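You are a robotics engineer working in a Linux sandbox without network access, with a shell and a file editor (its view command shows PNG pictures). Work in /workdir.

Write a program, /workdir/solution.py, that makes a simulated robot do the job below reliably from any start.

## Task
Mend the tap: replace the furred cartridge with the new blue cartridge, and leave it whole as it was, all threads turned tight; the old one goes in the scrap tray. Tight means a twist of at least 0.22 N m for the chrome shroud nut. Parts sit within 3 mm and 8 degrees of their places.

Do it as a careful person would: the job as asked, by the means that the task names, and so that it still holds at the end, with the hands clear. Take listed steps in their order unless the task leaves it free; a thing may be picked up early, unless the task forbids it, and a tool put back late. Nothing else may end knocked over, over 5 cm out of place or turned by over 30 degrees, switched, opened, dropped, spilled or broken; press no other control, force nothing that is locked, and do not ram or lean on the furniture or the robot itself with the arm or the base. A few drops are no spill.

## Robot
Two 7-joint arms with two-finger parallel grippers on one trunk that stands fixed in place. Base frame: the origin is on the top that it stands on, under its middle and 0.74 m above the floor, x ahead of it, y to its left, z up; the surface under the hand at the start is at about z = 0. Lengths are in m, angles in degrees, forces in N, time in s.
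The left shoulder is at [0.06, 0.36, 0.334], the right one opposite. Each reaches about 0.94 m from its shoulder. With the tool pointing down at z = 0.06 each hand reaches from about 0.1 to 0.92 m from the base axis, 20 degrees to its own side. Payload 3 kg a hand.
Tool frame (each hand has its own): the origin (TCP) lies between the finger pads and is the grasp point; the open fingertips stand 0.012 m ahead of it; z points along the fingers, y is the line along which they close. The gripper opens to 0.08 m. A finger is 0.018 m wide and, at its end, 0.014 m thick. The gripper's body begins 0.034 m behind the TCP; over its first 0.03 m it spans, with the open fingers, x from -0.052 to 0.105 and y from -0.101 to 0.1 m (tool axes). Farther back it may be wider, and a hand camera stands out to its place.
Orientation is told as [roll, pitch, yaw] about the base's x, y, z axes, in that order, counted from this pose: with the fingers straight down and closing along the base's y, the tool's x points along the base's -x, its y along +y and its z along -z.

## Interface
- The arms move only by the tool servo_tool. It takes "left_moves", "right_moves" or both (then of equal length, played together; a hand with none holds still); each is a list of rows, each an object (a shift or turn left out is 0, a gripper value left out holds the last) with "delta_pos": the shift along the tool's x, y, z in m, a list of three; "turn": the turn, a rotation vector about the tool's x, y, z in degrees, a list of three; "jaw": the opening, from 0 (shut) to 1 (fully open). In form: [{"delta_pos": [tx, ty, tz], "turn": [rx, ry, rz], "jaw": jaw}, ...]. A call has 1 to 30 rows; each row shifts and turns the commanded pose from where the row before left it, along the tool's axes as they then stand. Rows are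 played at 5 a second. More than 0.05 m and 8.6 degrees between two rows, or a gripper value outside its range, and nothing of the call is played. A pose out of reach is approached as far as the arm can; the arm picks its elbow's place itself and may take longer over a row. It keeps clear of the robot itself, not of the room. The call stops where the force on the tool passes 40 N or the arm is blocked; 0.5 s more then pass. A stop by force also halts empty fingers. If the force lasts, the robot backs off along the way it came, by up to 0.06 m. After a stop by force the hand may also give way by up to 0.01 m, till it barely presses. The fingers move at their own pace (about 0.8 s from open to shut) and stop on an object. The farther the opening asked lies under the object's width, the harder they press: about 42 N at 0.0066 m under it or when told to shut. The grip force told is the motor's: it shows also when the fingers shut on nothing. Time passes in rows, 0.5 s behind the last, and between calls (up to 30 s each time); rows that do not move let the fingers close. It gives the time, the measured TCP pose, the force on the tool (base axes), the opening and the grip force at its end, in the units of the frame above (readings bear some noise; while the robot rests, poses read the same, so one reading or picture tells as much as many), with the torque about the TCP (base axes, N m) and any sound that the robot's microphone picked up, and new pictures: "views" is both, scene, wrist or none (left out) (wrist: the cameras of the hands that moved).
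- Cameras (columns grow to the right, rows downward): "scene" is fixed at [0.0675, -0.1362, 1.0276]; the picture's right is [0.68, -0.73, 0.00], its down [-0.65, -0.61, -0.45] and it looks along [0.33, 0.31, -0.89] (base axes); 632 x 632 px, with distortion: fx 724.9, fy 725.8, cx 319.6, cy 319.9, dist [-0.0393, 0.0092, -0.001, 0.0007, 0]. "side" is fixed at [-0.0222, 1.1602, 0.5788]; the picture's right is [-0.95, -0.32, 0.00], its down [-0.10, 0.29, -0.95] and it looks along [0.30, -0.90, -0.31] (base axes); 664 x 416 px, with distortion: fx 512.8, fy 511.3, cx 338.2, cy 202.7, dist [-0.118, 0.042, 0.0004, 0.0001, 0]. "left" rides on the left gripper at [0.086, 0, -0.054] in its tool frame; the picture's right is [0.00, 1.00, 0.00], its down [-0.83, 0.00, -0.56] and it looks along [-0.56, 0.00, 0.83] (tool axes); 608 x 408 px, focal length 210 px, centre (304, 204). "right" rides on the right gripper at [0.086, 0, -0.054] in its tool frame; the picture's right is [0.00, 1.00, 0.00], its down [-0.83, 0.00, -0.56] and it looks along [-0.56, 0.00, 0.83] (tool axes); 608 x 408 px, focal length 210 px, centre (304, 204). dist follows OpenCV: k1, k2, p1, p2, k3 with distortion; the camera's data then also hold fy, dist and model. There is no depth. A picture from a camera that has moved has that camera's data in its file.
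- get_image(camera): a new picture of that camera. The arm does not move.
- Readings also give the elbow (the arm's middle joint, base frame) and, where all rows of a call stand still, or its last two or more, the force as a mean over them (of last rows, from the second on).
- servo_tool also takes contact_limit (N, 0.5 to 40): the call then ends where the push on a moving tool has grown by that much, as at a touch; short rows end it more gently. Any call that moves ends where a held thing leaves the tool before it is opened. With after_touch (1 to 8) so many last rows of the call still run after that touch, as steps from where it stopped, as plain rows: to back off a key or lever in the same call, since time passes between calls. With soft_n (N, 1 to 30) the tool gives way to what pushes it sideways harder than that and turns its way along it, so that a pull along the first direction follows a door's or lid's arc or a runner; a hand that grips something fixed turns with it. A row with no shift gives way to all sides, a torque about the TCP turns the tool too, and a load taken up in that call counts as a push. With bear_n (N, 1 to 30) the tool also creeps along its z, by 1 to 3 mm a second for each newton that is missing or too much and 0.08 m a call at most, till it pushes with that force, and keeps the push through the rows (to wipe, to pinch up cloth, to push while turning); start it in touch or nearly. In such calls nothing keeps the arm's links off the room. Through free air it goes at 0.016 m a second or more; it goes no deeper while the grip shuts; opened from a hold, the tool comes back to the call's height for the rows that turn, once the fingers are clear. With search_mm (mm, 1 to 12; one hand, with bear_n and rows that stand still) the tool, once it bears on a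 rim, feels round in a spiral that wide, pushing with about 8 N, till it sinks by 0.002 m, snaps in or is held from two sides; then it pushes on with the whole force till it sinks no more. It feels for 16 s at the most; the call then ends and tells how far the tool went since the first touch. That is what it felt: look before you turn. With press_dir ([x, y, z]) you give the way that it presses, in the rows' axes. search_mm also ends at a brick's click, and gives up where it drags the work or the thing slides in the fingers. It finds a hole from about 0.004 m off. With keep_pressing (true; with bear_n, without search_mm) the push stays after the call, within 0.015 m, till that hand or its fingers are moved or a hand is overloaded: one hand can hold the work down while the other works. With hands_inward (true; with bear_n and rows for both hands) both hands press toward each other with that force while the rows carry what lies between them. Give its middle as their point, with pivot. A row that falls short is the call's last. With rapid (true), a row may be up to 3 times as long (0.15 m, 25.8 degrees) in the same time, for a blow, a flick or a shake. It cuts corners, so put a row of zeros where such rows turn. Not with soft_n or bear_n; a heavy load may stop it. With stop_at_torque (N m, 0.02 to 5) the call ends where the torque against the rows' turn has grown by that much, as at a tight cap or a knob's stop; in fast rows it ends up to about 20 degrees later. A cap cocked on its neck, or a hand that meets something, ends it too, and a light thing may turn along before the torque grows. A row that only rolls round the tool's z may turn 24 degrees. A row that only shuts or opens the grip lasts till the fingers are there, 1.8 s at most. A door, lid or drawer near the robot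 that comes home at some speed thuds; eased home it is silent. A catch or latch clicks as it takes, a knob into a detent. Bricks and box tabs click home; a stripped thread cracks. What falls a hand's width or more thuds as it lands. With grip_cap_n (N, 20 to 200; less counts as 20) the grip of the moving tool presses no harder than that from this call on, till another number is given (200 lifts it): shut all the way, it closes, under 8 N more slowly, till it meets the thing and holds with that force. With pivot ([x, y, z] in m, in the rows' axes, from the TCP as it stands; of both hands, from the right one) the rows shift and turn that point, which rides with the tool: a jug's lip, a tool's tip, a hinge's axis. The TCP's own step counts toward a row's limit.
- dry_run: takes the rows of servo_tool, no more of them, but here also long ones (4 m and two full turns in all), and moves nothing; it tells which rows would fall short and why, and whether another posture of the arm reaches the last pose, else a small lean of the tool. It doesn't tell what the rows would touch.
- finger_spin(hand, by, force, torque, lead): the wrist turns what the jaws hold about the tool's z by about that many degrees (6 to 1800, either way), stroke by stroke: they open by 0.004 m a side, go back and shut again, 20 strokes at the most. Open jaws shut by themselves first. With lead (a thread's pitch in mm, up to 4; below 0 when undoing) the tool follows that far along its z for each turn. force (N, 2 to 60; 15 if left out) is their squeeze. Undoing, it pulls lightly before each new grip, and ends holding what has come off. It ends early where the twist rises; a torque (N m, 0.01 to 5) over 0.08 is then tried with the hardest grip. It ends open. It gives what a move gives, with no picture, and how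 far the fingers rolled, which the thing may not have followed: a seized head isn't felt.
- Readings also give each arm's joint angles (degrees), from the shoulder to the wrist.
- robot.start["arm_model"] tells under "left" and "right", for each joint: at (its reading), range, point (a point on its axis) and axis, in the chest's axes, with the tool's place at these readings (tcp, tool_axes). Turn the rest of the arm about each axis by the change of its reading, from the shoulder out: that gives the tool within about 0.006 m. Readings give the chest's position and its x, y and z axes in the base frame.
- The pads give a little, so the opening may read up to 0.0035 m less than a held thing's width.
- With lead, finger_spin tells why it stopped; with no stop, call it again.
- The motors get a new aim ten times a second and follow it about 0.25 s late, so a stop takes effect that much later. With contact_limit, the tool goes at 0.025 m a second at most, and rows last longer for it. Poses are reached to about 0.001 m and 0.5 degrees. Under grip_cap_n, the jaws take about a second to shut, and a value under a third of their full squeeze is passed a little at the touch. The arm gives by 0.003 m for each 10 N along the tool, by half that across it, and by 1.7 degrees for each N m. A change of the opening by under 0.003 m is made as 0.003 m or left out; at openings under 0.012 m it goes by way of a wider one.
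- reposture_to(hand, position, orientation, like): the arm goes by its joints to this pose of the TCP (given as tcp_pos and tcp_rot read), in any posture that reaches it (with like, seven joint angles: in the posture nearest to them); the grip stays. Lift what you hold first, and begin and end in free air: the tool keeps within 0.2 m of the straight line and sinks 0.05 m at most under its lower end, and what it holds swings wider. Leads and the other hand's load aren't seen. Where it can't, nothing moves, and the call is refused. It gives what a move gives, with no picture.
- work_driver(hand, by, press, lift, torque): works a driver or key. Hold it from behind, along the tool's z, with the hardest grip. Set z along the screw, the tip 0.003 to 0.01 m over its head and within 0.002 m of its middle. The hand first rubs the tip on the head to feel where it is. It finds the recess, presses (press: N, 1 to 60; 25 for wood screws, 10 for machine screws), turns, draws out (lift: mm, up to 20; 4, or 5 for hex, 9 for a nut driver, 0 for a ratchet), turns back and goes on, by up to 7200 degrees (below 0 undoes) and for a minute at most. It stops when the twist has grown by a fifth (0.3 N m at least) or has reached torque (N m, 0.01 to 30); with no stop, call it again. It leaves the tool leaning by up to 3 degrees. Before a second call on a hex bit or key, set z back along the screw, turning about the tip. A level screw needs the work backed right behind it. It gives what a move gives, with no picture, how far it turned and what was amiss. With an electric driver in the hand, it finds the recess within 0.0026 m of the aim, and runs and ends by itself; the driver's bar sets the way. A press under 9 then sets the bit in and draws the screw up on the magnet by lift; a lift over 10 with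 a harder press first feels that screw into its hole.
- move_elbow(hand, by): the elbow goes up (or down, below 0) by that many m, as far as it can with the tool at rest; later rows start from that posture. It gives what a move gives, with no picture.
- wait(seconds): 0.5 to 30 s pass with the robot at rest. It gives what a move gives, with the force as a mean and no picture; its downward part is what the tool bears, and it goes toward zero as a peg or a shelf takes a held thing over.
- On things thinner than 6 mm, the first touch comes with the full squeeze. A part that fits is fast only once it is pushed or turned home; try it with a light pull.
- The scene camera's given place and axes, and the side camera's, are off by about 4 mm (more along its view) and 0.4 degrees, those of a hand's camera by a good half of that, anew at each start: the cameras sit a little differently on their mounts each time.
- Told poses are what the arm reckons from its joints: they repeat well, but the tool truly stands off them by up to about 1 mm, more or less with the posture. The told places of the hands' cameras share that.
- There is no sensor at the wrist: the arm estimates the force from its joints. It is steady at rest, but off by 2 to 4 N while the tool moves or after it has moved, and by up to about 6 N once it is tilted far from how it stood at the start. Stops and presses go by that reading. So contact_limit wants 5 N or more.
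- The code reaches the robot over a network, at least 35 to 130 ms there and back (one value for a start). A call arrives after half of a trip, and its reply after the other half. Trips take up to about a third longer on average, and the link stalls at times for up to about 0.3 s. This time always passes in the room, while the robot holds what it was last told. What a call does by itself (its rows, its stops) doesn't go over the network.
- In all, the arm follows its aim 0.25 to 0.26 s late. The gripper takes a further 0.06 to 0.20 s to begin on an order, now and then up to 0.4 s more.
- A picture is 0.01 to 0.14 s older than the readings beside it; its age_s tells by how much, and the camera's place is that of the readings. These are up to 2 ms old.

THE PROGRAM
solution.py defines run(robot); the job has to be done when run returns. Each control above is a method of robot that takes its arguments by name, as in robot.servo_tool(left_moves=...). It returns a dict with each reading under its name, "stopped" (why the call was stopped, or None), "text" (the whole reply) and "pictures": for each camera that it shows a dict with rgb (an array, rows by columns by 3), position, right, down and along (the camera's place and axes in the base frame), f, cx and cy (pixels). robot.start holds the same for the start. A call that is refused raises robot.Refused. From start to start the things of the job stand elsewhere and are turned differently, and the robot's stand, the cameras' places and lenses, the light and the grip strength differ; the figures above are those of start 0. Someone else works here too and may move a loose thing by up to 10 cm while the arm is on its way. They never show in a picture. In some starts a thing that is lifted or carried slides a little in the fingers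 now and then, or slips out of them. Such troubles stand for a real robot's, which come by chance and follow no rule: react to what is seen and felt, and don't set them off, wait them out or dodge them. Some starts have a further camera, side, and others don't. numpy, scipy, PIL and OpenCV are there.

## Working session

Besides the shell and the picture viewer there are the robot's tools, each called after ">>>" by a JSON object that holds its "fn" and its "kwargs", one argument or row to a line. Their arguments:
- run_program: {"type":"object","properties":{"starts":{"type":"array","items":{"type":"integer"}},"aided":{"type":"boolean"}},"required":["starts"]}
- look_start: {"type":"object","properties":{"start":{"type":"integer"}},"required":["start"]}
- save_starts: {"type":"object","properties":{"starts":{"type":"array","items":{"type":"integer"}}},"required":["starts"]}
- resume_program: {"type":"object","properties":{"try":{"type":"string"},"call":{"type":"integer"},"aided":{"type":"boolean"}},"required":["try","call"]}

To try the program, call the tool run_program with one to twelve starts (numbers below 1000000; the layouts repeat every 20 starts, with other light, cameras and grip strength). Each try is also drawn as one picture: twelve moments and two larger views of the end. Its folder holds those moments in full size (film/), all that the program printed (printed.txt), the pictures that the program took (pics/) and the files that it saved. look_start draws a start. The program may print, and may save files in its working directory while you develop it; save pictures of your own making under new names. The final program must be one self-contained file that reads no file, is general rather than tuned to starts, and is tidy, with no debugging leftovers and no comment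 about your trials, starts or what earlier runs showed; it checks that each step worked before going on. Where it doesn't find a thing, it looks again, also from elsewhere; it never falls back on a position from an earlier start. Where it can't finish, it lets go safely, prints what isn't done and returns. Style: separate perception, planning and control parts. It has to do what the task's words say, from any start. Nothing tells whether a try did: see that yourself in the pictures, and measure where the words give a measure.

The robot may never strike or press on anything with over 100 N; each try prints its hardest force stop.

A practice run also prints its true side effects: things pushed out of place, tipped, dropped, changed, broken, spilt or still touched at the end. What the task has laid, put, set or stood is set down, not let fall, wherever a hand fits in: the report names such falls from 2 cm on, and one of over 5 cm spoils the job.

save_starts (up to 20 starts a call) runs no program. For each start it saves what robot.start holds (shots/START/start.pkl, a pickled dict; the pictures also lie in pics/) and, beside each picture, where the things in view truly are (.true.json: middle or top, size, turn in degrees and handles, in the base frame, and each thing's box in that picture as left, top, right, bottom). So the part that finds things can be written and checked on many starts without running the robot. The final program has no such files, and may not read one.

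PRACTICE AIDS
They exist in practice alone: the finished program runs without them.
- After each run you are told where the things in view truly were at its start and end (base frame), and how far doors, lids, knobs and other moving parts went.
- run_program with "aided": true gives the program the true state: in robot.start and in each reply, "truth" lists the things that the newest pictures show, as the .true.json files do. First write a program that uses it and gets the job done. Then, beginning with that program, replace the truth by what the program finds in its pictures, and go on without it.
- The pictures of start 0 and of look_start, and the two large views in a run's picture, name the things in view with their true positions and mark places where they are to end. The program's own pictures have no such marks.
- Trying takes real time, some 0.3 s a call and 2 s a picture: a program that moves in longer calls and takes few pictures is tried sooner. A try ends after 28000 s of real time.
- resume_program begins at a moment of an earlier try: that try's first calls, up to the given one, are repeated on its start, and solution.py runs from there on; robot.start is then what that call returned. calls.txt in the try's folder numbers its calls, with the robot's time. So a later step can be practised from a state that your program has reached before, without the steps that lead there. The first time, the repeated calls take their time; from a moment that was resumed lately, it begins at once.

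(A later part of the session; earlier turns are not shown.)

>>> {"fn": "run_program", "kwargs": {
  "starts": [49,40,41,42,44,46,47,48,50,55,57,56],
  "aided": true
}}

```text
start 49: the program ran to its end; ended at 115 s after 85 calls; force stops 0; side effects: none; picture: runs/042_start49/film.png
truly, at the start (base frame, m): blue cartridge middle [0.233, 0.045, 0.042], turned 122.0 degrees; chrome shroud nut middle [0.385, -0.03, 0.104], turned -90.0 degrees; white tap head middle [0.385, -0.03, 0.137], turned -90.0 degrees; scrap top [0.391, 0.134, 0.016], turned -142.0 degrees; pillar tap leaflet middle [0.614, 0.095, 0.133], turned -88.0 degrees; yellow t-shirt middle [0.437, -0.295, 0.022], its own corners (two of the hem, then the upper outer ends) [[0.386, -0.318, 0.003], [0.441, -0.289, 0.002], [0.469, -0.357, 0.001], [0.393, -0.18, 0.002]], the middle of its top edge [0.482, -0.26, 0.002], 22% lying open; scrap tray middle [0.391, 0.134, 0.023], turned -142.0 degrees; pillar tap body middle [0.357, -0.03, 0.057], turned -90.0 degrees
truly, at the end (base frame, m): blue cartridge middle [0.233, 0.045, 0.042], turned 122.0 degrees; chrome shroud nut middle [0.385, -0.03, 0.104], turned -90.0 degrees; white tap head middle [0.385, -0.03, 0.137], turned -90.0 degrees; scrap top [0.391, 0.134, 0.016], turned -142.0 degrees; pillar tap body middle [0.357, -0.03, 0.057], turned -90.0 degrees; tap parts board middle [0.355, 0.065, 0.006], turned -90.0 degrees; scrap tray middle [0.391, 0.134, 0.023], turned -142.0 degrees
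21 Trying again: the board and the tray aren't both to be seen.
35 Trying again: the board and the tray aren't both to be seen.
50 Trying again: the board and the tray aren't both to be seen.
63 Trying again: the board and the tray aren't both to be seen.
76 Trying again: the board and the tray aren't both to be seen.
89 Trying again: the board and the tray aren't both to be seen.
102 Trying again: the board and the tray aren't both to be seen.
115 Trying again: the board and the tray aren't both to be seen.
115 Not done: find the tap; stand the blue cartridge ready; take the head off; take the shroud nut off; put the furred cartridge in the tray; put the blue cartridge in; put the shroud nut on; tighten the shroud nut; put the head on; press the head home; look the work over.

start 40: the program ran to its end; ended at 719 s after 412 calls; force stops 0; side effects: none; picture: runs/042_start40/film.png
truly, at the start (base frame, m): blue cartridge middle [0.259, 0.135, 0.042], turned -175.0 degrees; chrome shroud nut middle [0.385, -0.03, 0.104], turned -90.0 degrees; white tap head middle [0.385, -0.03, 0.137], turned -90.0 degrees; scrap top [0.403, 0.132, 0.016], turned 150.0 degrees; pillar tap leaflet middle [0.613, 0.029, 0.133], turned -92.0 degrees; scrap tray middle [0.403, 0.132, 0.023], turned 150.0 degrees; tap parts board middle [0.355, 0.065, 0.006], turned -90.0 degrees; east sash window middle [1.015, -0.05, 0.552], slid to 0.0 (shut 0.0, open 0.45); pillar tap body middle [0.357, -0.03, 0.057], turned -90.0 degrees
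truly, at the end (base frame, m): blue cartridge middle [0.387, -0.03, 0.108], turned 162.0 degrees; chrome shroud nut middle [0.386, -0.03, 0.104], turned 150.0 degrees; white tap head middle [0.346, -0.064, 0.055], turned -179.0 degrees; furred cartridge middle [0.404, 0.131, 0.046], turned -81.0 degrees; scrap top [0.403, 0.132, 0.016], turned 150.0 degrees; pillar tap body middle [0.358, -0.03, 0.057], turned -90.0 degrees; tap parts board middle [0.355, 0.065, 0.006], turned -90.0 degrees; scrap tray middle [0.403, 0.132, 0.023], turned 150.0 degrees; pillar tap leaflet middle [0.613, 0.029, 0.133], turned -92.0 degrees; yellow t-shirt middle [0.437, -0.295, 0.022], its own corners (two of the hem, then the upper outer ends) [[0.386, -0.318, 0.003], [0.441, -0.289, 0.002], [0.469, -0.357, 0.001], [0.393, -0.18, 0.002]], the middle of its top edge [0.482, -0.26, 0.002], 22% lying open
truly, parts that move: east sash window slides from 0 (shut) to 450 (open) mm: 0 at the start, 0 to 0 on the way, 0 at the end
102 Trying again: the head slipped out of the fingers.
559 Trying again: the head can't be taken where it is.
582 Trying again: the head can't be taken where it is.
602 Trying again: the head can't be taken where it is.
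622 Trying again: the head can't be taken where it is.
645 Trying again: the head can't be taken where it is.
671 Trying again: the head can't be taken where it is.
692 Trying again: the head can't be taken where it is.
715 Trying again: the head can't be taken where it is.
719 Not done: put the head on; press the head home; look the work over.

start 41: the program ran to its end; ended at 608 s after 340 calls; force stops 0; side effects: none; picture: runs/042_start41/film.png
truly, at the start (base frame, m): blue cartridge middle [0.305, 0.202, 0.042], turned -149.0 degrees; chrome shroud nut middle [0.385, -0.03, 0.104], turned -90.0 degrees; white tap head middle [0.385, -0.03, 0.137], turned -90.0 degrees; scrap top [0.415, 0.175, 0.016], turned -90.0 degrees; yellow t-shirt middle [0.437, -0.295, 0.022], its own corners (two of the hem, then the upper outer ends) [[0.386, -0.318, 0.003], [0.441, -0.289, 0.002], [0.469, -0.357, 0.001], [0.393, -0.18, 0.002]], the middle of its top edge [0.482, -0.26, 0.002], 22% lying open; pillar tap body middle [0.357, -0.03, 0.057], turned -90.0 degrees; pillar tap leaflet middle [0.614, 0.073, 0.133], turned -91.0 degrees; scrap tray middle [0.415, 0.175, 0.023], turned -90.0 degrees
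truly, at the end (base frame, m): blue cartridge middle [0.386, -0.029, 0.108], turned -169.0 degrees; chrome shroud nut middle [0.386, -0.03, 0.104], turned -1.0 degrees; white tap head middle [0.386, -0.03, 0.137], turned -90.0 degrees; furred cartridge middle [0.407, 0.176, 0.046], turned -79.0 degrees; scrap top [0.415, 0.175, 0.016], turned -90.0 degrees; scrap tray middle [0.415, 0.175, 0.023], turned -90.0 degrees; tap parts board middle [0.355, 0.065, 0.006], turned -90.0 degrees; pillar tap body middle [0.358, -0.03, 0.057], turned -90.0 degrees; pillar tap leaflet middle [0.614, 0.073, 0.133], turned -91.0 degrees
truly, parts that move: radiator bleed knob turns from 0 (shut) to 180 (open) degrees: -0 at the start, -0 to -0 on the way, -0 at the end
608 The tap is mended.

start 42: the program ran to its end; ended at 633 s after 333 calls; force stops 0; side effects: none; picture: runs/042_start42/film.png
truly, at the start (base frame, m): blue cartridge middle [0.236, 0.041, 0.042], turned 125.0 degrees; chrome shroud nut middle [0.385, -0.03, 0.104], turned -90.0 degrees; white tap head middle [0.385, -0.03, 0.137], turned -90.0 degrees; scrap top [0.358, 0.155, 0.016], turned 70.0 degrees; yellow t-shirt middle [0.437, -0.295, 0.022], its own corners (two of the hem, then the upper outer ends) [[0.387, -0.318, 0.003], [0.441, -0.289, 0.002], [0.469, -0.357, 0.001], [0.393, -0.18, 0.002]], the middle of its top edge [0.482, -0.26, 0.002], 22% lying open; pillar tap leaflet middle [0.614, 0.086, 0.133], turned -91.0 degrees
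truly, at the end (base frame, m): blue cartridge middle [0.385, -0.029, 0.108], turned -126.0 degrees; chrome shroud nut middle [0.386, -0.029, 0.104], turned 0.0 degrees; white tap head middle [0.386, -0.029, 0.137], turned -91.0 degrees; furred cartridge middle [0.358, 0.155, 0.046], turned -75.0 degrees; scrap top [0.358, 0.155, 0.016], turned 70.0 degrees; scrap tray middle [0.358, 0.155, 0.023], turned 70.0 degrees; tap parts board middle [0.355, 0.065, 0.006], turned -90.0 degrees; pillar tap body middle [0.358, -0.029, 0.057], turned -90.0 degrees; pillar tap leaflet middle [0.614, 0.086, 0.133], turned -91.0 degrees
633 The tap is mended.

start 44: the program ran to its end; ended at 639 s after 366 calls; force stops 0; side effects: none; picture: runs/042_start44/film.png
truly, at the start (base frame, m): blue cartridge middle [0.255, 0.096, 0.042], turned 136.0 degrees; chrome shroud nut middle [0.385, -0.03, 0.104], turned -90.0 degrees; white tap head middle [0.385, -0.03, 0.137], turned -90.0 degrees; scrap top [0.343, 0.193, 0.016], turned -168.0 degrees; pillar tap leaflet middle [0.613, 0.124, 0.133], turned -90.0 degrees; yellow t-shirt middle [0.437, -0.295, 0.022], its own corners (two of the hem, then the upper outer ends) [[0.386, -0.318, 0.003], [0.441, -0.289, 0.002], [0.469, -0.357, 0.001], [0.393, -0.18, 0.002]], the middle of its top edge [0.482, -0.26, 0.002], 22% lying open; scrap tray middle [0.343, 0.193, 0.023], turned -168.0 degrees; pillar tap body middle [0.357, -0.03, 0.057], turned -90.0 degrees
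truly, at the end (base frame, m): blue cartridge middle [0.385, -0.03, 0.108], turned 115.0 degrees; chrome shroud nut middle [0.385, -0.03, 0.104], turned 59.0 degrees; white tap head middle [0.385, -0.03, 0.137], turned -91.0 degrees; furred cartridge middle [0.344, 0.194, 0.046], turned -72.0 degrees; scrap top [0.343, 0.193, 0.016], turned -168.0 degrees; scrap tray middle [0.343, 0.193, 0.023], turned -168.0 degrees; tap parts board middle [0.355, 0.065, 0.006], turned -90.0 degrees; pillar tap body middle [0.357, -0.03, 0.057], turned -90.0 degrees; pillar tap leaflet middle [0.613, 0.124, 0.133], turned -90.0 degrees
639 The tap is mended.

start 46: the program ran to its end; ended at 650 s after 364 calls; force stops 0; side effects: none; picture: runs/042_start46/film.png
truly, at the start (base frame, m): blue cartridge middle [0.291, 0.144, 0.042], turned -144.0 degrees; chrome shroud nut middle [0.385, -0.03, 0.104], turned -90.0 degrees; white tap head middle [0.385, -0.03, 0.137], turned -90.0 degrees; scrap top [0.4, 0.131, 0.016], turned -98.0 degrees; pillar tap leaflet middle [0.608, 0.105, 0.133], turned -92.0 degrees; yellow t-shirt middle [0.437, -0.295, 0.022], its own corners (two of the hem, then the upper outer ends) [[0.386, -0.318, 0.003], [0.441, -0.289, 0.002], [0.469, -0.357, 0.001], [0.393, -0.18, 0.002]], the middle of its top edge [0.482, -0.26, 0.002], 22% lying open; scrap tray middle [0.4, 0.131, 0.023], turned -98.0 degrees; pillar tap body middle [0.357, -0.03, 0.057], turned -90.0 degrees; tap parts board middle [0.355, 0.065, 0.006], turned -90.0 degrees
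truly, at the end (base frame, m): blue cartridge middle [0.386, -0.03, 0.108], turned 174.0 degrees; chrome shroud nut middle [0.386, -0.03, 0.104], turned -1.0 degrees; white tap head middle [0.386, -0.03, 0.137], turned -90.0 degrees; furred cartridge middle [0.402, 0.131, 0.046], turned -80.0 degrees; scrap top [0.4, 0.131, 0.016], turned -98.0 degrees; scrap tray middle [0.4, 0.131, 0.023], turned -98.0 degrees; tap parts board middle [0.355, 0.065, 0.006], turned -90.0 degrees; pillar tap body middle [0.358, -0.03, 0.057], turned -90.0 degrees; pillar tap leaflet middle [0.608, 0.105, 0.133], turned -92.0 degrees
303 Trying again: the blue cartridge slipped out of the fingers.
650 The tap is mended.

start 47: the program ran to its end; ended at 630 s after 334 calls; force stops 0; side effects: none; picture: runs/042_start47/film.png
truly, at the start (base frame, m): blue cartridge middle [0.227, 0.162, 0.042], turned 89.0 degrees; chrome shroud nut middle [0.385, -0.03, 0.104], turned -90.0 degrees; white tap head middle [0.385, -0.03, 0.137], turned -90.0 degrees; scrap top [0.415, 0.175, 0.016], turned -90.0 degrees; pillar tap leaflet middle [0.6, 0.11, 0.133], turned -89.0 degrees; yellow t-shirt middle [0.437, -0.295, 0.022], its own corners (two of the hem, then the upper outer ends) [[0.386, -0.318, 0.003], [0.441, -0.289, 0.002], [0.469, -0.357, 0.001], [0.393, -0.18, 0.002]], the middle of its top edge [0.482, -0.26, 0.002], 22% lying open; scrap tray middle [0.415, 0.175, 0.023], turned -90.0 degrees; pillar tap body middle [0.357, -0.03, 0.057], turned -90.0 degrees; tap parts board middle [0.355, 0.065, 0.006], turned -90.0 degrees
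truly, at the end (base frame, m): chrome shroud nut middle [0.386, -0.029, 0.104], turned -34.0 degrees; white tap head middle [0.386, -0.029, 0.137], turned -89.0 degrees; furred cartridge middle [0.415, 0.176, 0.046], turned -79.0 degrees; scrap top [0.415, 0.175, 0.016], turned -90.0 degrees; scrap tray middle [0.415, 0.175, 0.023], turned -90.0 degrees; tap parts board middle [0.355, 0.065, 0.006], turned -90.0 degrees; pillar tap leaflet middle [0.6, 0.11, 0.133], turned -89.0 degrees; pillar tap body middle [0.358, -0.029, 0.057], turned -90.0 degrees
630 The tap is mended.

start 48: the program ran to its end; ended at 694 s after 442 calls; force stops 0; side effects: none; picture: runs/042_start48/film.png
truly, at the start (base frame, m): blue cartridge middle [0.267, 0.383, 0.042], turned -9.0 degrees; chrome shroud nut middle [0.385, 0.17, 0.104], turned -90.0 degrees; white tap head middle [0.385, 0.17, 0.137], turned -90.0 degrees; scrap top [0.415, 0.375, 0.016], turned -90.0 degrees; pillar tap body middle [0.357, 0.17, 0.057], turned -90.0 degrees; scrap tray middle [0.415, 0.375, 0.023], turned -90.0 degrees; pillar tap leaflet middle [0.607, 0.277, 0.133], turned -87.0 degrees; yellow t-shirt middle [0.437, -0.095, 0.022], its own corners (two of the hem, then the upper outer ends) [[0.387, -0.118, 0.003], [0.441, -0.089, 0.002], [0.469, -0.157, 0.001], [0.393, 0.02, 0.002]], the middle of its top edge [0.482, -0.06, 0.002], 22% lying open; tap parts board middle [0.355, 0.265, 0.006], turned -90.0 degrees
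truly, at the end (base frame, m): blue cartridge middle [0.386, 0.171, 0.108], turned -19.0 degrees; chrome shroud nut middle [0.386, 0.171, 0.104], turned -18.0 degrees; white tap head middle [0.386, 0.171, 0.137], turned -91.0 degrees; furred cartridge middle [0.396, 0.345, 0.046], turned -84.0 degrees; scrap top [0.415, 0.376, 0.016], turned -90.0 degrees; scrap tray middle [0.415, 0.376, 0.023], turned -90.0 degrees; tap parts board middle [0.355, 0.266, 0.006], turned -90.0 degrees; pillar tap body middle [0.358, 0.171, 0.057], turned -90.0 degrees; pillar tap leaflet middle [0.607, 0.277, 0.133], turned -87.0 degrees
74 Trying again: the hand was stopped on its way.
694 The tap is mended.

start 50: the program ran to its end; ended at 782 s after 419 calls; force stops 0; side effects: none; picture: runs/042_start50/film.png
truly, at the start (base frame, m): blue cartridge middle [0.222, 0.321, 0.042], turned -162.0 degrees; chrome shroud nut middle [0.335, 0.17, 0.104], turned -90.0 degrees; white tap head middle [0.335, 0.17, 0.137], turned -90.0 degrees; scrap top [0.365, 0.375, 0.016], turned -90.0 degrees; scrap tray middle [0.365, 0.375, 0.023], turned -90.0 degrees; pillar tap leaflet middle [0.554, 0.272, 0.133], turned -91.0 degrees; pillar tap body middle [0.307, 0.17, 0.057], turned -90.0 degrees; tap parts board middle [0.305, 0.265, 0.006], turned -90.0 degrees; yellow t-shirt middle [0.387, -0.095, 0.022], its own corners (two of the hem, then the upper outer ends) [[0.337, -0.118, 0.003], [0.391, -0.089, 0.002], [0.419, -0.157, 0.001], [0.343, 0.02, 0.002]], the middle of its top edge [0.432, -0.06, 0.002], 22% lying open
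truly, at the end (base frame, m): blue cartridge middle [0.336, 0.171, 0.108], turned 171.0 degrees; chrome shroud nut middle [0.336, 0.171, 0.104], turned -17.0 degrees; white tap head middle [0.336, 0.171, 0.137], turned -91.0 degrees; furred cartridge middle [0.347, 0.346, 0.046], turned -85.0 degrees; scrap top [0.365, 0.376, 0.016], turned -90.0 degrees; scrap tray middle [0.365, 0.376, 0.023], turned -90.0 degrees; tap parts board middle [0.305, 0.265, 0.006], turned -90.0 degrees; pillar tap leaflet middle [0.554, 0.272, 0.133], turned -91.0 degrees; pillar tap body middle [0.308, 0.171, 0.057], turned -90.0 degrees
330 Trying again: the fingers didn't get the furred cartridge.
374 Trying again: the fingers didn't get the furred cartridge.
782 The tap is mended.

start 55: the program ran to its end; ended at 644 s after 331 calls; force stops 0; side effects: none; picture: runs/042_start55/film.png
truly, at the start (base frame, m): blue cartridge middle [0.24, 0.274, 0.042], turned 103.0 degrees; chrome shroud nut middle [0.385, 0.07, 0.104], turned -90.0 degrees; white tap head middle [0.385, 0.07, 0.137], turned -90.0 degrees; scrap top [0.354, 0.233, 0.016], turned 103.0 degrees; pillar tap leaflet middle [0.605, 0.19, 0.133], turned -90.0 degrees; pillar tap body middle [0.357, 0.07, 0.057], turned -90.0 degrees; yellow t-shirt middle [0.437, -0.195, 0.022], its own corners (two of the hem, then the upper outer ends) [[0.386, -0.218, 0.003], [0.441, -0.189, 0.002], [0.469, -0.257, 0.001], [0.393, -0.08, 0.002]], the middle of its top edge [0.482, -0.16, 0.002], 22% lying open; scrap tray middle [0.354, 0.233, 0.023], turned 103.0 degrees; tap parts board middle [0.355, 0.165, 0.006], turned -90.0 degrees
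truly, at the end (base frame, m): blue cartridge middle [0.386, 0.07, 0.108], turned 83.0 degrees; chrome shroud nut middle [0.385, 0.07, 0.104], turned 157.0 degrees; white tap head middle [0.385, 0.07, 0.137], turned -90.0 degrees; furred cartridge middle [0.354, 0.233, 0.046], turned -79.0 degrees; scrap top [0.354, 0.233, 0.016], turned 103.0 degrees; scrap tray middle [0.354, 0.233, 0.023], turned 103.0 degrees; tap parts board middle [0.355, 0.165, 0.006], turned -90.0 degrees; pillar tap body middle [0.357, 0.07, 0.057], turned -90.0 degrees; pillar tap leaflet middle [0.605, 0.19, 0.133], turned -90.0 degrees
644 The tap is mended.

start 57: the program ran to its end; ended at 628 s after 332 calls; force stops 0; side effects: none; picture: runs/042_start57/film.png
truly, at the start (base frame, m): blue cartridge middle [0.285, 0.075, 0.042], turned -4.0 degrees; chrome shroud nut middle [0.385, -0.03, 0.104], turned -90.0 degrees; white tap head middle [0.385, -0.03, 0.137], turned -90.0 degrees; scrap top [0.415, 0.175, 0.016], turned -90.0 degrees; scrap tray middle [0.415, 0.175, 0.023], turned -90.0 degrees; pillar tap leaflet middle [0.605, 0.09, 0.133], turned -90.0 degrees; east sash window middle [1.015, -0.05, 0.552], slid to 0.0 (shut 0.0, open 0.45); yellow t-shirt middle [0.437, -0.295, 0.022], its own corners (two of the hem, then the upper outer ends) [[0.386, -0.318, 0.003], [0.441, -0.289, 0.002], [0.469, -0.357, 0.001], [0.393, -0.18, 0.002]], the middle of its top edge [0.482, -0.26, 0.002], 22% lying open
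truly, at the end (base frame, m): blue cartridge middle [0.386, -0.03, 0.108], turned -21.0 degrees; chrome shroud nut middle [0.386, -0.03, 0.104], turned -32.0 degrees; white tap head middle [0.386, -0.03, 0.137], turned -89.0 degrees; furred cartridge middle [0.408, 0.175, 0.046], turned -79.0 degrees; scrap top [0.415, 0.175, 0.016], turned -90.0 degrees; scrap tray middle [0.415, 0.175, 0.023], turned -90.0 degrees; pillar tap leaflet middle [0.605, 0.09, 0.133], turned -90.0 degrees; tap parts board middle [0.355, 0.065, 0.006], turned -90.0 degrees; pillar tap body middle [0.358, -0.03, 0.057], turned -90.0 degrees
truly, parts that move: east sash window slides from 0 (shut) to 450 (open) mm: 0 at the start, 0 to 0 on the way, 0 at the end
628 The tap is mended.

start 56: the program ran to its end; ended at 967 s after 541 calls; force stops 1, the hardest at 40 N; side effects: none; picture: runs/042_start56/film.png
truly, at the start (base frame, m): blue cartridge middle [0.24, 0.168, 0.042], turned -143.0 degrees; chrome shroud nut middle [0.385, 0.12, 0.104], turned -90.0 degrees; white tap head middle [0.385, 0.12, 0.137], turned -90.0 degrees; scrap top [0.38, 0.292, 0.016], turned -85.0 degrees; pillar tap leaflet middle [0.608, 0.213, 0.133], turned -88.0 degrees; yellow t-shirt middle [0.437, -0.145, 0.022], its own corners (two of the hem, then the upper outer ends) [[0.387, -0.168, 0.003], [0.441, -0.139, 0.002], [0.469, -0.207, 0.001], [0.393, -0.03, 0.002]], the middle of its top edge [0.482, -0.11, 0.002], 22% lying open; pillar tap body middle [0.357, 0.12, 0.057], turned -90.0 degrees; scrap tray middle [0.38, 0.292, 0.023], turned -85.0 degrees
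truly, at the end (base frame, m): blue cartridge middle [0.386, 0.12, 0.108], turned 178.0 degrees; chrome shroud nut middle [0.385, 0.12, 0.104], turned 39.0 degrees; white tap head middle [0.385, 0.12, 0.137], turned -90.0 degrees; furred cartridge middle [0.381, 0.293, 0.046], turned -82.0 degrees; scrap top [0.38, 0.293, 0.016], turned -85.0 degrees; scrap tray middle [0.38, 0.293, 0.023], turned -85.0 degrees; tap parts board middle [0.355, 0.215, 0.006], turned -90.0 degrees; pillar tap body middle [0.358, 0.12, 0.057], turned -90.0 degrees; pillar tap leaflet middle [0.608, 0.213, 0.133], turned -88.0 degrees
311 Trying again: the blue cartridge slipped out of the fingers.
386 Trying again: the blue cartridge slipped out of the fingers.
478 Trying again: the fingers met something on their way to the blue cartridge.
558 Trying again: the fingers met something on their way to the blue cartridge.
967 The tap is mended.
```

```bash
cd /workdir/dev; wc -l p*.py; cat p0_head.py p1_perception.py
```

```text
  105 p0_head.py
  341 p1_perception.py
  410 p2_planning.py
  692 p3_control.py
    1 per.py
 1549 total
"""Mend the tap: head off, shroud nut off, furred cartridge into the scrap tray,
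blue cartridge in, nut tight, head pressed home.

The right hand does the work and finds everything with its own camera.
Lengths are in metres, angles in degrees, places in the base frame.
"""
from collections import defaultdict
from contextlib import suppress
from dataclasses import dataclass, field, replace
from functools import cache
from itertools import islice, product

import cv2
import numpy as np
from scipy.optimize import least_squares
from scipy.spatial.transform import Rotation

# ======================================================================
# Geometry and the sizes of things
# ======================================================================

UP = np.array([0.0, 0.0, 1.0])
EAST, NORTH = np.eye(3)[:2]

BOARD_SIZE, BOARD_TOP = (0.26, 0.38), 0.012
PLATE_SIZE, PLATE_TOP = (0.11, 0.15), 0.032        # the tap's foot
SPOUT_SIZE, SPOUT_TOP = (0.108, 0.02), 0.083
TRAY_SIZE, TRAY_FLOOR, TRAY_RIM = (0.12, 0.10), 0.016, 0.034
TAP_RADIUS, TAP_TOP = 0.026, 0.151
THREAD_PITCH = 0.0015


def unit(v):
    return v / np.maximum(np.linalg.norm(v, axis=-1, keepdims=True), 1e-9)


def wrap(angle, period=360.0):
    return (angle + period / 2) % period - period / 2


def heading(v):
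    return np.degrees(np.arctan2(v[..., 1], v[..., 0]))


def direction(yaw):
    a = np.radians(yaw)
    return np.stack([np.cos(a), np.sin(a), np.zeros_like(a)], -1)


def apart(p, q):
    """Distance as seen from above."""
    return np.hypot(p[..., 0] - q[..., 0], p[..., 1] - q[..., 1])


def at_height(p, z):
    p = np.array(p, float)
    p[..., 2] = z
    return p


def grid(*axes):
    return np.stack(np.meshgrid(*axes, indexing="ij"), -1).reshape(-1, len(axes))


def square_of_points(centre, reach, step):
    side = np.arange(-reach, reach + 1e-9, step)
    return centre + grid(side, side, [0.0])


CELL = 0.003
MAP = grid(-0.1 + CELL * np.arange(300), -0.5 + CELL * np.arange(400), [0.0]).reshape(300, 400, 3)


def on_map(cells, points):
    """What the cells of a map of the table hold under these points."""
    index = np.rint((points[..., :2] - MAP[0, 0, :2]) / CELL).astype(int)
    return cells[index[..., 0].clip(0, len(MAP) - 1), index[..., 1].clip(0, MAP.shape[1] - 1)]


@dataclass(frozen=True)
class Pose:
    """Where a round part is: its middle, the way its top points, and how well that fits the pictures."""
    centre: np.ndarray
    axis: np.ndarray = field(default_factory=UP.copy)
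    score: float = 0.0

    @property
    def lean(self):
        return float(np.degrees(np.arccos(np.clip(self.axis[2], -1, 1))))


@dataclass(frozen=True)
class Rectangle:
    centre: np.ndarray
    yaw: float
    size: tuple

    def local(self, p):
        return (p - self.centre) @ direction(self.yaw + np.array([0.0, 90.0])).T

    def outside(self, p):
        """How far p lies outside, seen from above; negative inside."""
        return (np.abs(self.local(p)) - np.array(self.size) / 2).max(-1)


# ======================================================================
# Perception
# ======================================================================

ROWS_ABOVE_FINGERS, ALL_ROWS = 255, 378
LIKENESS, CERTAINTY = 0.3, 0.39           # the scores at which a part counts as seen, and as seen beyond doubt


def board_colour(h, s, v):
    return (h > 150) & (h < 208) & (s > 0.12) & (v < 0.75)


def table_colour(h, s, v):
    return (h > 15) & (h < 65) & (s > 0.12) & (s < 0.58) & (v > 0.4)


def tray_colour(h, s, v):
    return ((h > 325) | (h < 16)) & (s > 0.42) & (v > 0.15)


def blue_colour(h, s, v):
    return (h > 200) & (h < 235) & (s > 0.55) & (v > 0.2)


def not_blue(h, s, v):
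    return ~blue_colour(h, s, v)


def cap_colour(h, s, v):
    return (h > 195) & (h < 240) & (s > 0.33)


def white_colour(h, s, v):
    return (s < 0.25) & (v > 0.42)


def any_colour(h, s, v):
    return np.ones_like(h, bool)


class View:
    """A picture of the hand camera. Only its upper rows count: the hand hides the rest."""

    def __init__(self, picture, mount, rows=ROWS_ABOVE_FINGERS):
        self.rgb = np.asarray(picture["rgb"], np.float32)
        self.hsv = cv2.cvtColor(cv2.GaussianBlur(self.rgb / 255, (0, 0), 0.8), cv2.COLOR_RGB2HSV)
        self.rows = rows
        self.focal = float(picture["f"])
        self.middle = np.array([picture["cx"], picture["cy"]], np.float32)
        self.told_place = np.array(picture["position"], float)
        self.told_axes = np.array([picture["right"], picture["down"], picture["along"]], float)
        self.remount(mount)
        self._edges = {}

    def remount(self, mount):
        """Correct the told camera pose by a shift and a turn in the camera's own axes."""
        self.place = self.told_place + mount[:3] @ self.told_axes
        self.axes = Rotation.from_rotvec(mount[3:]).as_matrix() @ self.told_axes

    def project(self, points):
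        q = (points - self.place.astype(points.dtype)) @ self.axes.T.astype(points.dtype)
        return q[..., :2] / np.maximum(q[..., 2:], 1e-3) * self.focal + self.middle

    def shows(self, points, border=0):
        u, v = np.moveaxis(self.project(points), -1, 0)
        return (u > border) & (u < self.rgb.shape[1] - border) & (v > border) & (v < self.rows - border)

    @staticmethod
    def sample(image, pixels):
        """The image's values at a table of pixels; zero beyond its border."""
        pixels = np.ascontiguousarray(pixels, np.float32)
        return np.concatenate([cv2.remap(image, pixels[i:i + 30000], None, cv2.INTER_LINEAR)
                               for i in range(0, len(pixels), 30000)])

    def coloured(self, colour, points):
        """How much each of a table of points has that colour, from 0 to 1."""
        mask = colour(*np.moveaxis(self.hsv[:self.rows], -1, 0)).astype(np.float32)
        return self.sample(mask, self.project(points))

    def edges(self, blur):
        """Each pixel's edge direction as a doubled-angle vector, about 1 long on any clear edge."""
        if blur not in self._edges:
            tone = cv2.GaussianBlur(np.log(self.rgb[:self.rows] + 25), (0, 0), 0.7)
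            gx, gy = cv2.Sobel(tone, -1, 1, 0, scale=1 / 8), cv2.Sobel(tone, -1, 0, 1, scale=1 / 8)
            xx, yy, xy = (gx * gx).mean(2), (gy * gy).mean(2), (gx * gy).mean(2)
            ridge = cv2.dilate(xx + yy, np.ones((3, 3))) + 0.03 ** 2
            vectors = np.dstack([yy - xx, -2 * xy]) / ridge[..., None]
            self._edges[blur] = cv2.GaussianBlur(vectors, (0, 0), blur) * np.float32(np.hypot(1, blur))
        return self._edges[blur]

    def along_edges(self, points, tangents, weights, blur):
        """For each row of points: how well the curve through them follows the picture's edges."""
        pixels = self.project(points)
        x, y = np.moveaxis(self.project(points + np.float32(1e-3) * tangents) - pixels, -1, 0)
        length = np.hypot(x, y) + 1e-9
        edge = self.sample(self.edges(blur), pixels)
        agreement = (edge[..., 0] * (x * x - y * y) + edge[..., 1] * 2 * x * y) / length
        return (agreement * weights).sum(1) / ((length * weights).sum(1) + 1e-9)


class Outline:
    """The edges of a turned shape: a stack of drums (from, to, radius) and circles (height, radius) on its ends."""
    FLANK, RIM, CIRCLE = range(3)

    def __init__(self, drums, circles=(), spacing=0.004):
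        def ring(height, radius, kind, facing, gap):
            count = max(6, round(2 * np.pi * radius / gap))
            return [(height, radius, 2 * np.pi * (i + 0.5) / count, kind, facing) for i in range(count)]

        points = ring(drums[0][0], drums[0][2], self.RIM, -1, spacing)
        for low, high, radius in drums:
            count = max(2, round((high - low) / spacing))
            points += [(low + (high - low) * (i + 0.5) / count, radius, side, self.FLANK, 0)
                       for i in range(count) for side in (-1, 1)]
            points += ring(high, radius, self.RIM, 1, spacing)
        for height, radius in circles:
            points += ring(height, radius, self.CIRCLE, np.sign(height), spacing / 2)
        self.height, self.radius, self.angle, self.kind, self.facing = np.array(points, np.float32).T

    def match(self, view, centres, axes, blur):
        """How well the outline follows the view's edges in each of many poses."""
        centres = np.asarray(centres, np.float32)
        axes = np.broadcast_to(np.asarray(axes, np.float32), centres.shape)
        to_eye = view.place.astype(np.float32) - centres
        eye_height = (to_eye * axes).sum(-1, keepdims=True)
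        to_eye = to_eye - eye_height * axes
        eye_range = np.linalg.norm(to_eye, axis=-1, keepdims=True) + 1e-6
        near = (to_eye / eye_range)[:, None]
        axes = axes[:, None]
        across = np.cross(axes, near)
        grazing = np.minimum(self.radius / eye_range, 1)
        flank = self.kind == self.FLANK
        cos = np.where(flank, grazing, np.cos(self.angle))[..., None]
        sin = np.where(flank, self.angle * np.sqrt(1 - grazing ** 2), np.sin(self.angle))[..., None]
        faces_eye = self.facing * (eye_height - self.height) > 0.15 * eye_range
        visible = np.where(flank, grazing < 1, faces_eye | ((self.kind == self.RIM) & (cos[..., 0] > grazing)))
        points = centres[:, None] + self.height[:, None] * axes + self.radius[:, None] * (cos * near + sin * across)
        tangents = np.where(flank[:, None], axes, cos * across - sin * near)
        return view.along_edges(points, tangents, visible, blur)


class Part:
    """A round part of the tap. Heights count along its axis from its middle; the first drum is its body."""

    def __init__(self, name, drums, circles, colour, seat, grip, proud=0.0, lobes=0, capped=False, mounted=None):
        self.name, self.drums, self.colour, self.lobes, self.capped = name, drums, colour, lobes, capped
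        self.seat = seat                    # height of its middle over the table when it is home
        self.proud = proud                  # how much higher it rests before it is turned or pressed home
        self.grip = grip                    # where the hand takes it from above
        self.radius, self.half = drums[0][2], -drums[0][0]
        self.outline = Outline(drums, circles)
        self.sketch = Outline(drums, circles, spacing=0.009)
        self.mounted = mounted or self.outline

    def extent(self, axis):
        """How far it reaches below its middle with its top pointing that way."""
        level = np.hypot(axis[0], axis[1])
        return max(radius * level - h * axis[2] for *ends, radius in self.drums for h in ends)

    @property
    def shoulder(self):
        """The height of the top of its body when it is home."""
        return self.seat + (self.half if self.capped else self.drums[0][1])

    def width(self, axis, across):
        """Its width in the direction across, with its top pointing along axis."""
        sine = np.clip(axis @ across, -1, 1)
        return sum(self.extent([np.sqrt(1 - sine ** 2), 0, side * sine]) for side in (-1, 1))

    def match(self, views, centres, axes, blur, outline=None):
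        """How much the views look like this part in each of many poses."""
        centres, axes = np.asarray(centres, np.float32), np.asarray(axes, np.float32)
        return np.mean([(outline or self.outline).match(view, centres, axes, blur)
                        - self.miscoloured(view, centres, axes) for view in views], 0)

    def miscoloured(self, view, centres, axes):
        """A penalty where the body lacks its colour, or the cap shows on the wrong end."""
        body = centres + axes * np.float32(np.mean(self.drums[0][:2]))
        skin = body[:, None] + (0.65 * self.radius * direction(np.arange(0, 360, 45))).astype(np.float32)
        penalty = 0.6 * np.maximum(0, 0.6 - view.coloured(self.colour, skin).mean(1))
        if self.capped:
            facing = (unit(view.place - centres) * axes).sum(-1, keepdims=True)
            cap = view.coloured(cap_colour, (centres + np.sign(facing) * self.half * axes)[:, None])
            penalty += 0.2 * ((np.abs(facing) > 0.3) * np.abs(cap - (facing > 0)))[:, 0]
        return penalty


SPINDLE = [(0.006, 0.015, 0.0055), (0.015, 0.03, 0.0038)]
CARTRIDGE = [(-0.03, 0.006, 0.0139)] + SPINDLE
CARTRIDGE_IN_TAP = Outline([(-0.006, 0.006, 0.0139)] + SPINDLE)
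NUT_ON_TAP = Outline([(0.0135, 0.0145, 0.0243)], [(0.0142, 0.0074)])     # its flank mirrors the tap's foot

HEAD = Part("head", [(-0.0145, 0.013, 0.0205)], [(0.0147, 0.0088)], white_colour,
            seat=0.1365, grip=0.002, proud=0.001, lobes=8, capped=True)
NUT = Part("shroud nut", [(-0.0145, 0.0145, 0.0245)], [(0.0138, 0.0068), (-0.0145, 0.0195)], any_colour,
           seat=0.1045, grip=0.0075, proud=0.0046, lobes=12, mounted=NUT_ON_TAP)
OLD = Part("furred cartridge", CARTRIDGE, [], not_blue, seat=0.108, grip=0.0075, mounted=CARTRIDGE_IN_TAP)
NEW = Part("blue cartridge", CARTRIDGE, [], blue_colour, seat=0.108, grip=0.0075, mounted=CARTRIDGE_IN_TAP)
BORE = Part("empty bore", [(-0.006, 0.006, 0.0185)], [(0.006, 0.0148)], any_colour, seat=0.096, grip=0.0)


def find_rectangle(views, colour, size, height):
    """The patch of that colour which, laid on that height, is most like a rectangle of that size; or None."""
    best, least = None, 0.013
    for view in views:
        mask = (view.coloured(colour, at_height(MAP, height)) > 0.5).astype(np.uint8)
        mask = cv2.morphologyEx(mask, cv2.MORPH_OPEN, np.ones((3, 3)))
        contours, _ = cv2.findContours(mask, cv2.RETR_EXTERNAL, cv2.CHAIN_APPROX_SIMPLE)
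        for contour in sorted(contours, key=cv2.contourArea, reverse=True)[:4]:
            (i, j), sides, yaw = cv2.minAreaRect(np.ascontiguousarray(contour[..., ::-1]))
            for found, turn in ((sides, 0), (sides[::-1], 90)):
                misfit = np.abs((np.array(found) + 1) * CELL - size).max()
                if misfit < least:
                    best, least = Rectangle(MAP[0, 0] + CELL * np.array([i, j, 0]), wrap(yaw + turn, 180), size), misfit
    return best


def find_plain(views, board):
    """Which cells of the map show plain board or plain table in at least one view."""
    edge = board.outside(MAP)
    floor = at_height(MAP, np.where(edge < 0, BOARD_TOP, 0.0))
    plain = np.abs(edge) < 0.01
    for view in views:
        plain |= np.where(edge < 0, view.coloured(board_colour, floor), view.coloured(table_colour, floor)) > 0.5
    return cv2.medianBlur(plain.astype(np.uint8), 5) > 0


def refine(score, pose, shifts, turns=()):
    """Climb score(centres, axes, blur) from a pose that may vary by about these shifts and rotation vectors."""
    rng = np.random.default_rng(0)
    shifts, turns = np.reshape(shifts, (-1, 3)), np.reshape(turns, (-1, 3))
    count = 60 * (len(shifts) + len(turns))
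    for scale, blur in ((1, 1.5), (0.7, 1.5), (0.4, 0.9), (0.25, 0.6), (0.12, 0.6), (0.06, 0.6)):
        steps = scale * rng.normal(size=(count, len(shifts) + len(turns)))
        steps[0] = 0
        centres = pose.centre + steps[:, :len(shifts)] @ shifts
        axes = Rotation.from_rotvec(steps[:, len(shifts):] @ turns, degrees=True).apply(pose.axis)
        scores = score(centres, axes, blur)
        best = scores.argmax()
        pose = Pose(centres[best], axes[best], float(scores[best]))
    return pose


def fit_on_tap(part, views, near, reach, rises=(0.0,)):
    """The best fit of the part upright on a tap within reach of that place, at these heights over its seat."""
    def score(centres, axes, blur):
        return part.match(views, centres, axes, blur, part.mounted)

    points = square_of_points(near, reach, 0.0015 if reach < 0.03 else 0.003)
    points = np.concatenate([at_height(points, part.seat + rise) for rise in rises])
    return refine(score, Pose(points[score(points, UP, 1.5).argmax()]), [0.0015 * EAST, 0.0015 * NORTH])


def fit_loose(part, views, points, floors, count):
    """So many fits of the part standing or lying at these points, each on its floor; the best first."""
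    def score(centres, axes, blur):
        return part.match(views, centres, axes, blur)

    ways_up = [UP] + [-UP] * (part.half < part.radius) + list(direction(np.arange(0, 360, 15)))
    centres = np.array([at_height(points, floors + part.extent(axis)) for axis in ways_up])
    scores = np.array([part.match(views, c, axis, 1.5, part.sketch) for c, axis in zip(centres, ways_up)])
    fits = []
    for _ in range(count):
        way, i = np.unravel_index(scores.argmax(), scores.shape)
        pose = Pose(centres[way, i], ways_up[way])
        fits.append(refine(score, pose, [0.002 * EAST, 0.002 * NORTH], [6 * UP] if abs(pose.axis[2]) < 0.5 else []))
        alike = np.array(ways_up) @ pose.axis > 0.7
        scores[np.ix_(alike, apart(points, pose.centre) < 0.012)] = -1
    return sorted(fits, key=lambda fit: -fit.score)


def fit_again(part, views, pose, reach):
    """The best fit of the part at the same height and in the same attitude, within reach of that pose."""
    def score(centres, axes, blur):
        return part.match(views, centres, axes, blur)

    points = square_of_points(pose.centre, reach, 0.0015)
    best = Pose(points[score(points, pose.axis, 1.5).argmax()], pose.axis)
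    return refine(score, best, [0.001 * EAST, 0.001 * NORTH])


def fit_askew(part, views, pose):
    """The best fit near that pose for a part that may lean on something."""
    level = unit(np.cross(pose.axis, UP if abs(pose.axis[2]) < 0.9 else EAST))
    turns = [12 * level, 12 * np.cross(level, pose.axis)]
    for _ in range(2):
        pose = refine(lambda *poses: part.match(views, *poses), pose, 0.003 * np.eye(3), turns)
    return pose


def fit_perched(part, views, near):
    """The best fit of a part that is caught in any attitude on something near that place."""
    points = near + grid(*[np.arange(-0.02, 0.021, 0.004)] * 3)
    axes = [Rotation.from_euler("yz", [lean, yaw], degrees=True).apply(UP) for lean in range(0, 181, 18)
            for yaw in np.linspace(0, 360, 1 + int(19 * np.sin(np.radians(lean))), endpoint=False)]
    scores = np.array([part.match(views, points, axis, 1.5, part.sketch) for axis in axes])
    guesses = [Pose(points[scores[i].argmax()], axes[i]) for i in np.argsort(-scores.max(1))[:6]]
    return max((fit_askew(part, views, guess) for guess in guesses), key=lambda fit: fit.score)


def fit_slide(part, view, centre):
    """How far a held upright part has slid down in the fingers from that place."""
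    slides = np.arange(-0.003, 0.024, 0.0003)
    return float(slides[part.match([view], centre - slides[:, None] * UP, UP, 0.9).argmax()])


def find_again(part, views, pose):
    """The part's exact pose, if the last of the views shows it at about that pose; else None."""
    now = fit_again(part, views[-1:], pose, 0.015)
    if now.score < 0.6 * LIKENESS or apart(now.centre, pose.centre) > 0.005:
        return None
    return fit_again(part, views, pose, 0.003)


def lobe_yaw(part, views, pose):
    """The heading of one of the lobes of the upright part."""
    yaws = np.arange(0, 360 / part.lobes, 1.0)
    around = np.arange(0, 360, 3.0)
    phase = np.radians(part.lobes * (around - yaws[:, None]))[..., None]
    out, ahead = direction(around), direction(around + 90)
    radius, ripple = part.radius - 0.0002, 0.0064 / part.lobes
    points = pose.centre + part.drums[0][1] * UP + (radius + ripple * np.cos(phase)) * out
    tangents = ahead - part.lobes * ripple / radius * np.sin(phase) * out
    return float(yaws[sum(view.along_edges(points, tangents, 1.0, 0.6) for view in views).argmax()])


def calibrate(views, near):
    """The camera's error on its mount, and the tap's place, from views all round the head."""
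    pixels = [view.project(fit_on_tap(HEAD, [view], near, 0.02).centre + HEAD.half * UP) for view in views]

    def misfit(x):
        for view in views:
            view.remount(x[2:])
        seen = np.ravel([view.project(np.array([x[0], x[1], TAP_TOP])) for view in views])
        return np.r_[(seen - np.ravel(pixels)) / 0.4, x[2:5] / 0.002, x[5:] / 0.004]

    best = least_squares(misfit, np.r_[near[:2], np.zeros(6)], x_scale=1e-3, loss="soft_l1", f_scale=2).x
    misfit(best)
    return best[2:], np.array([best[0], best[1], 0.0])
```

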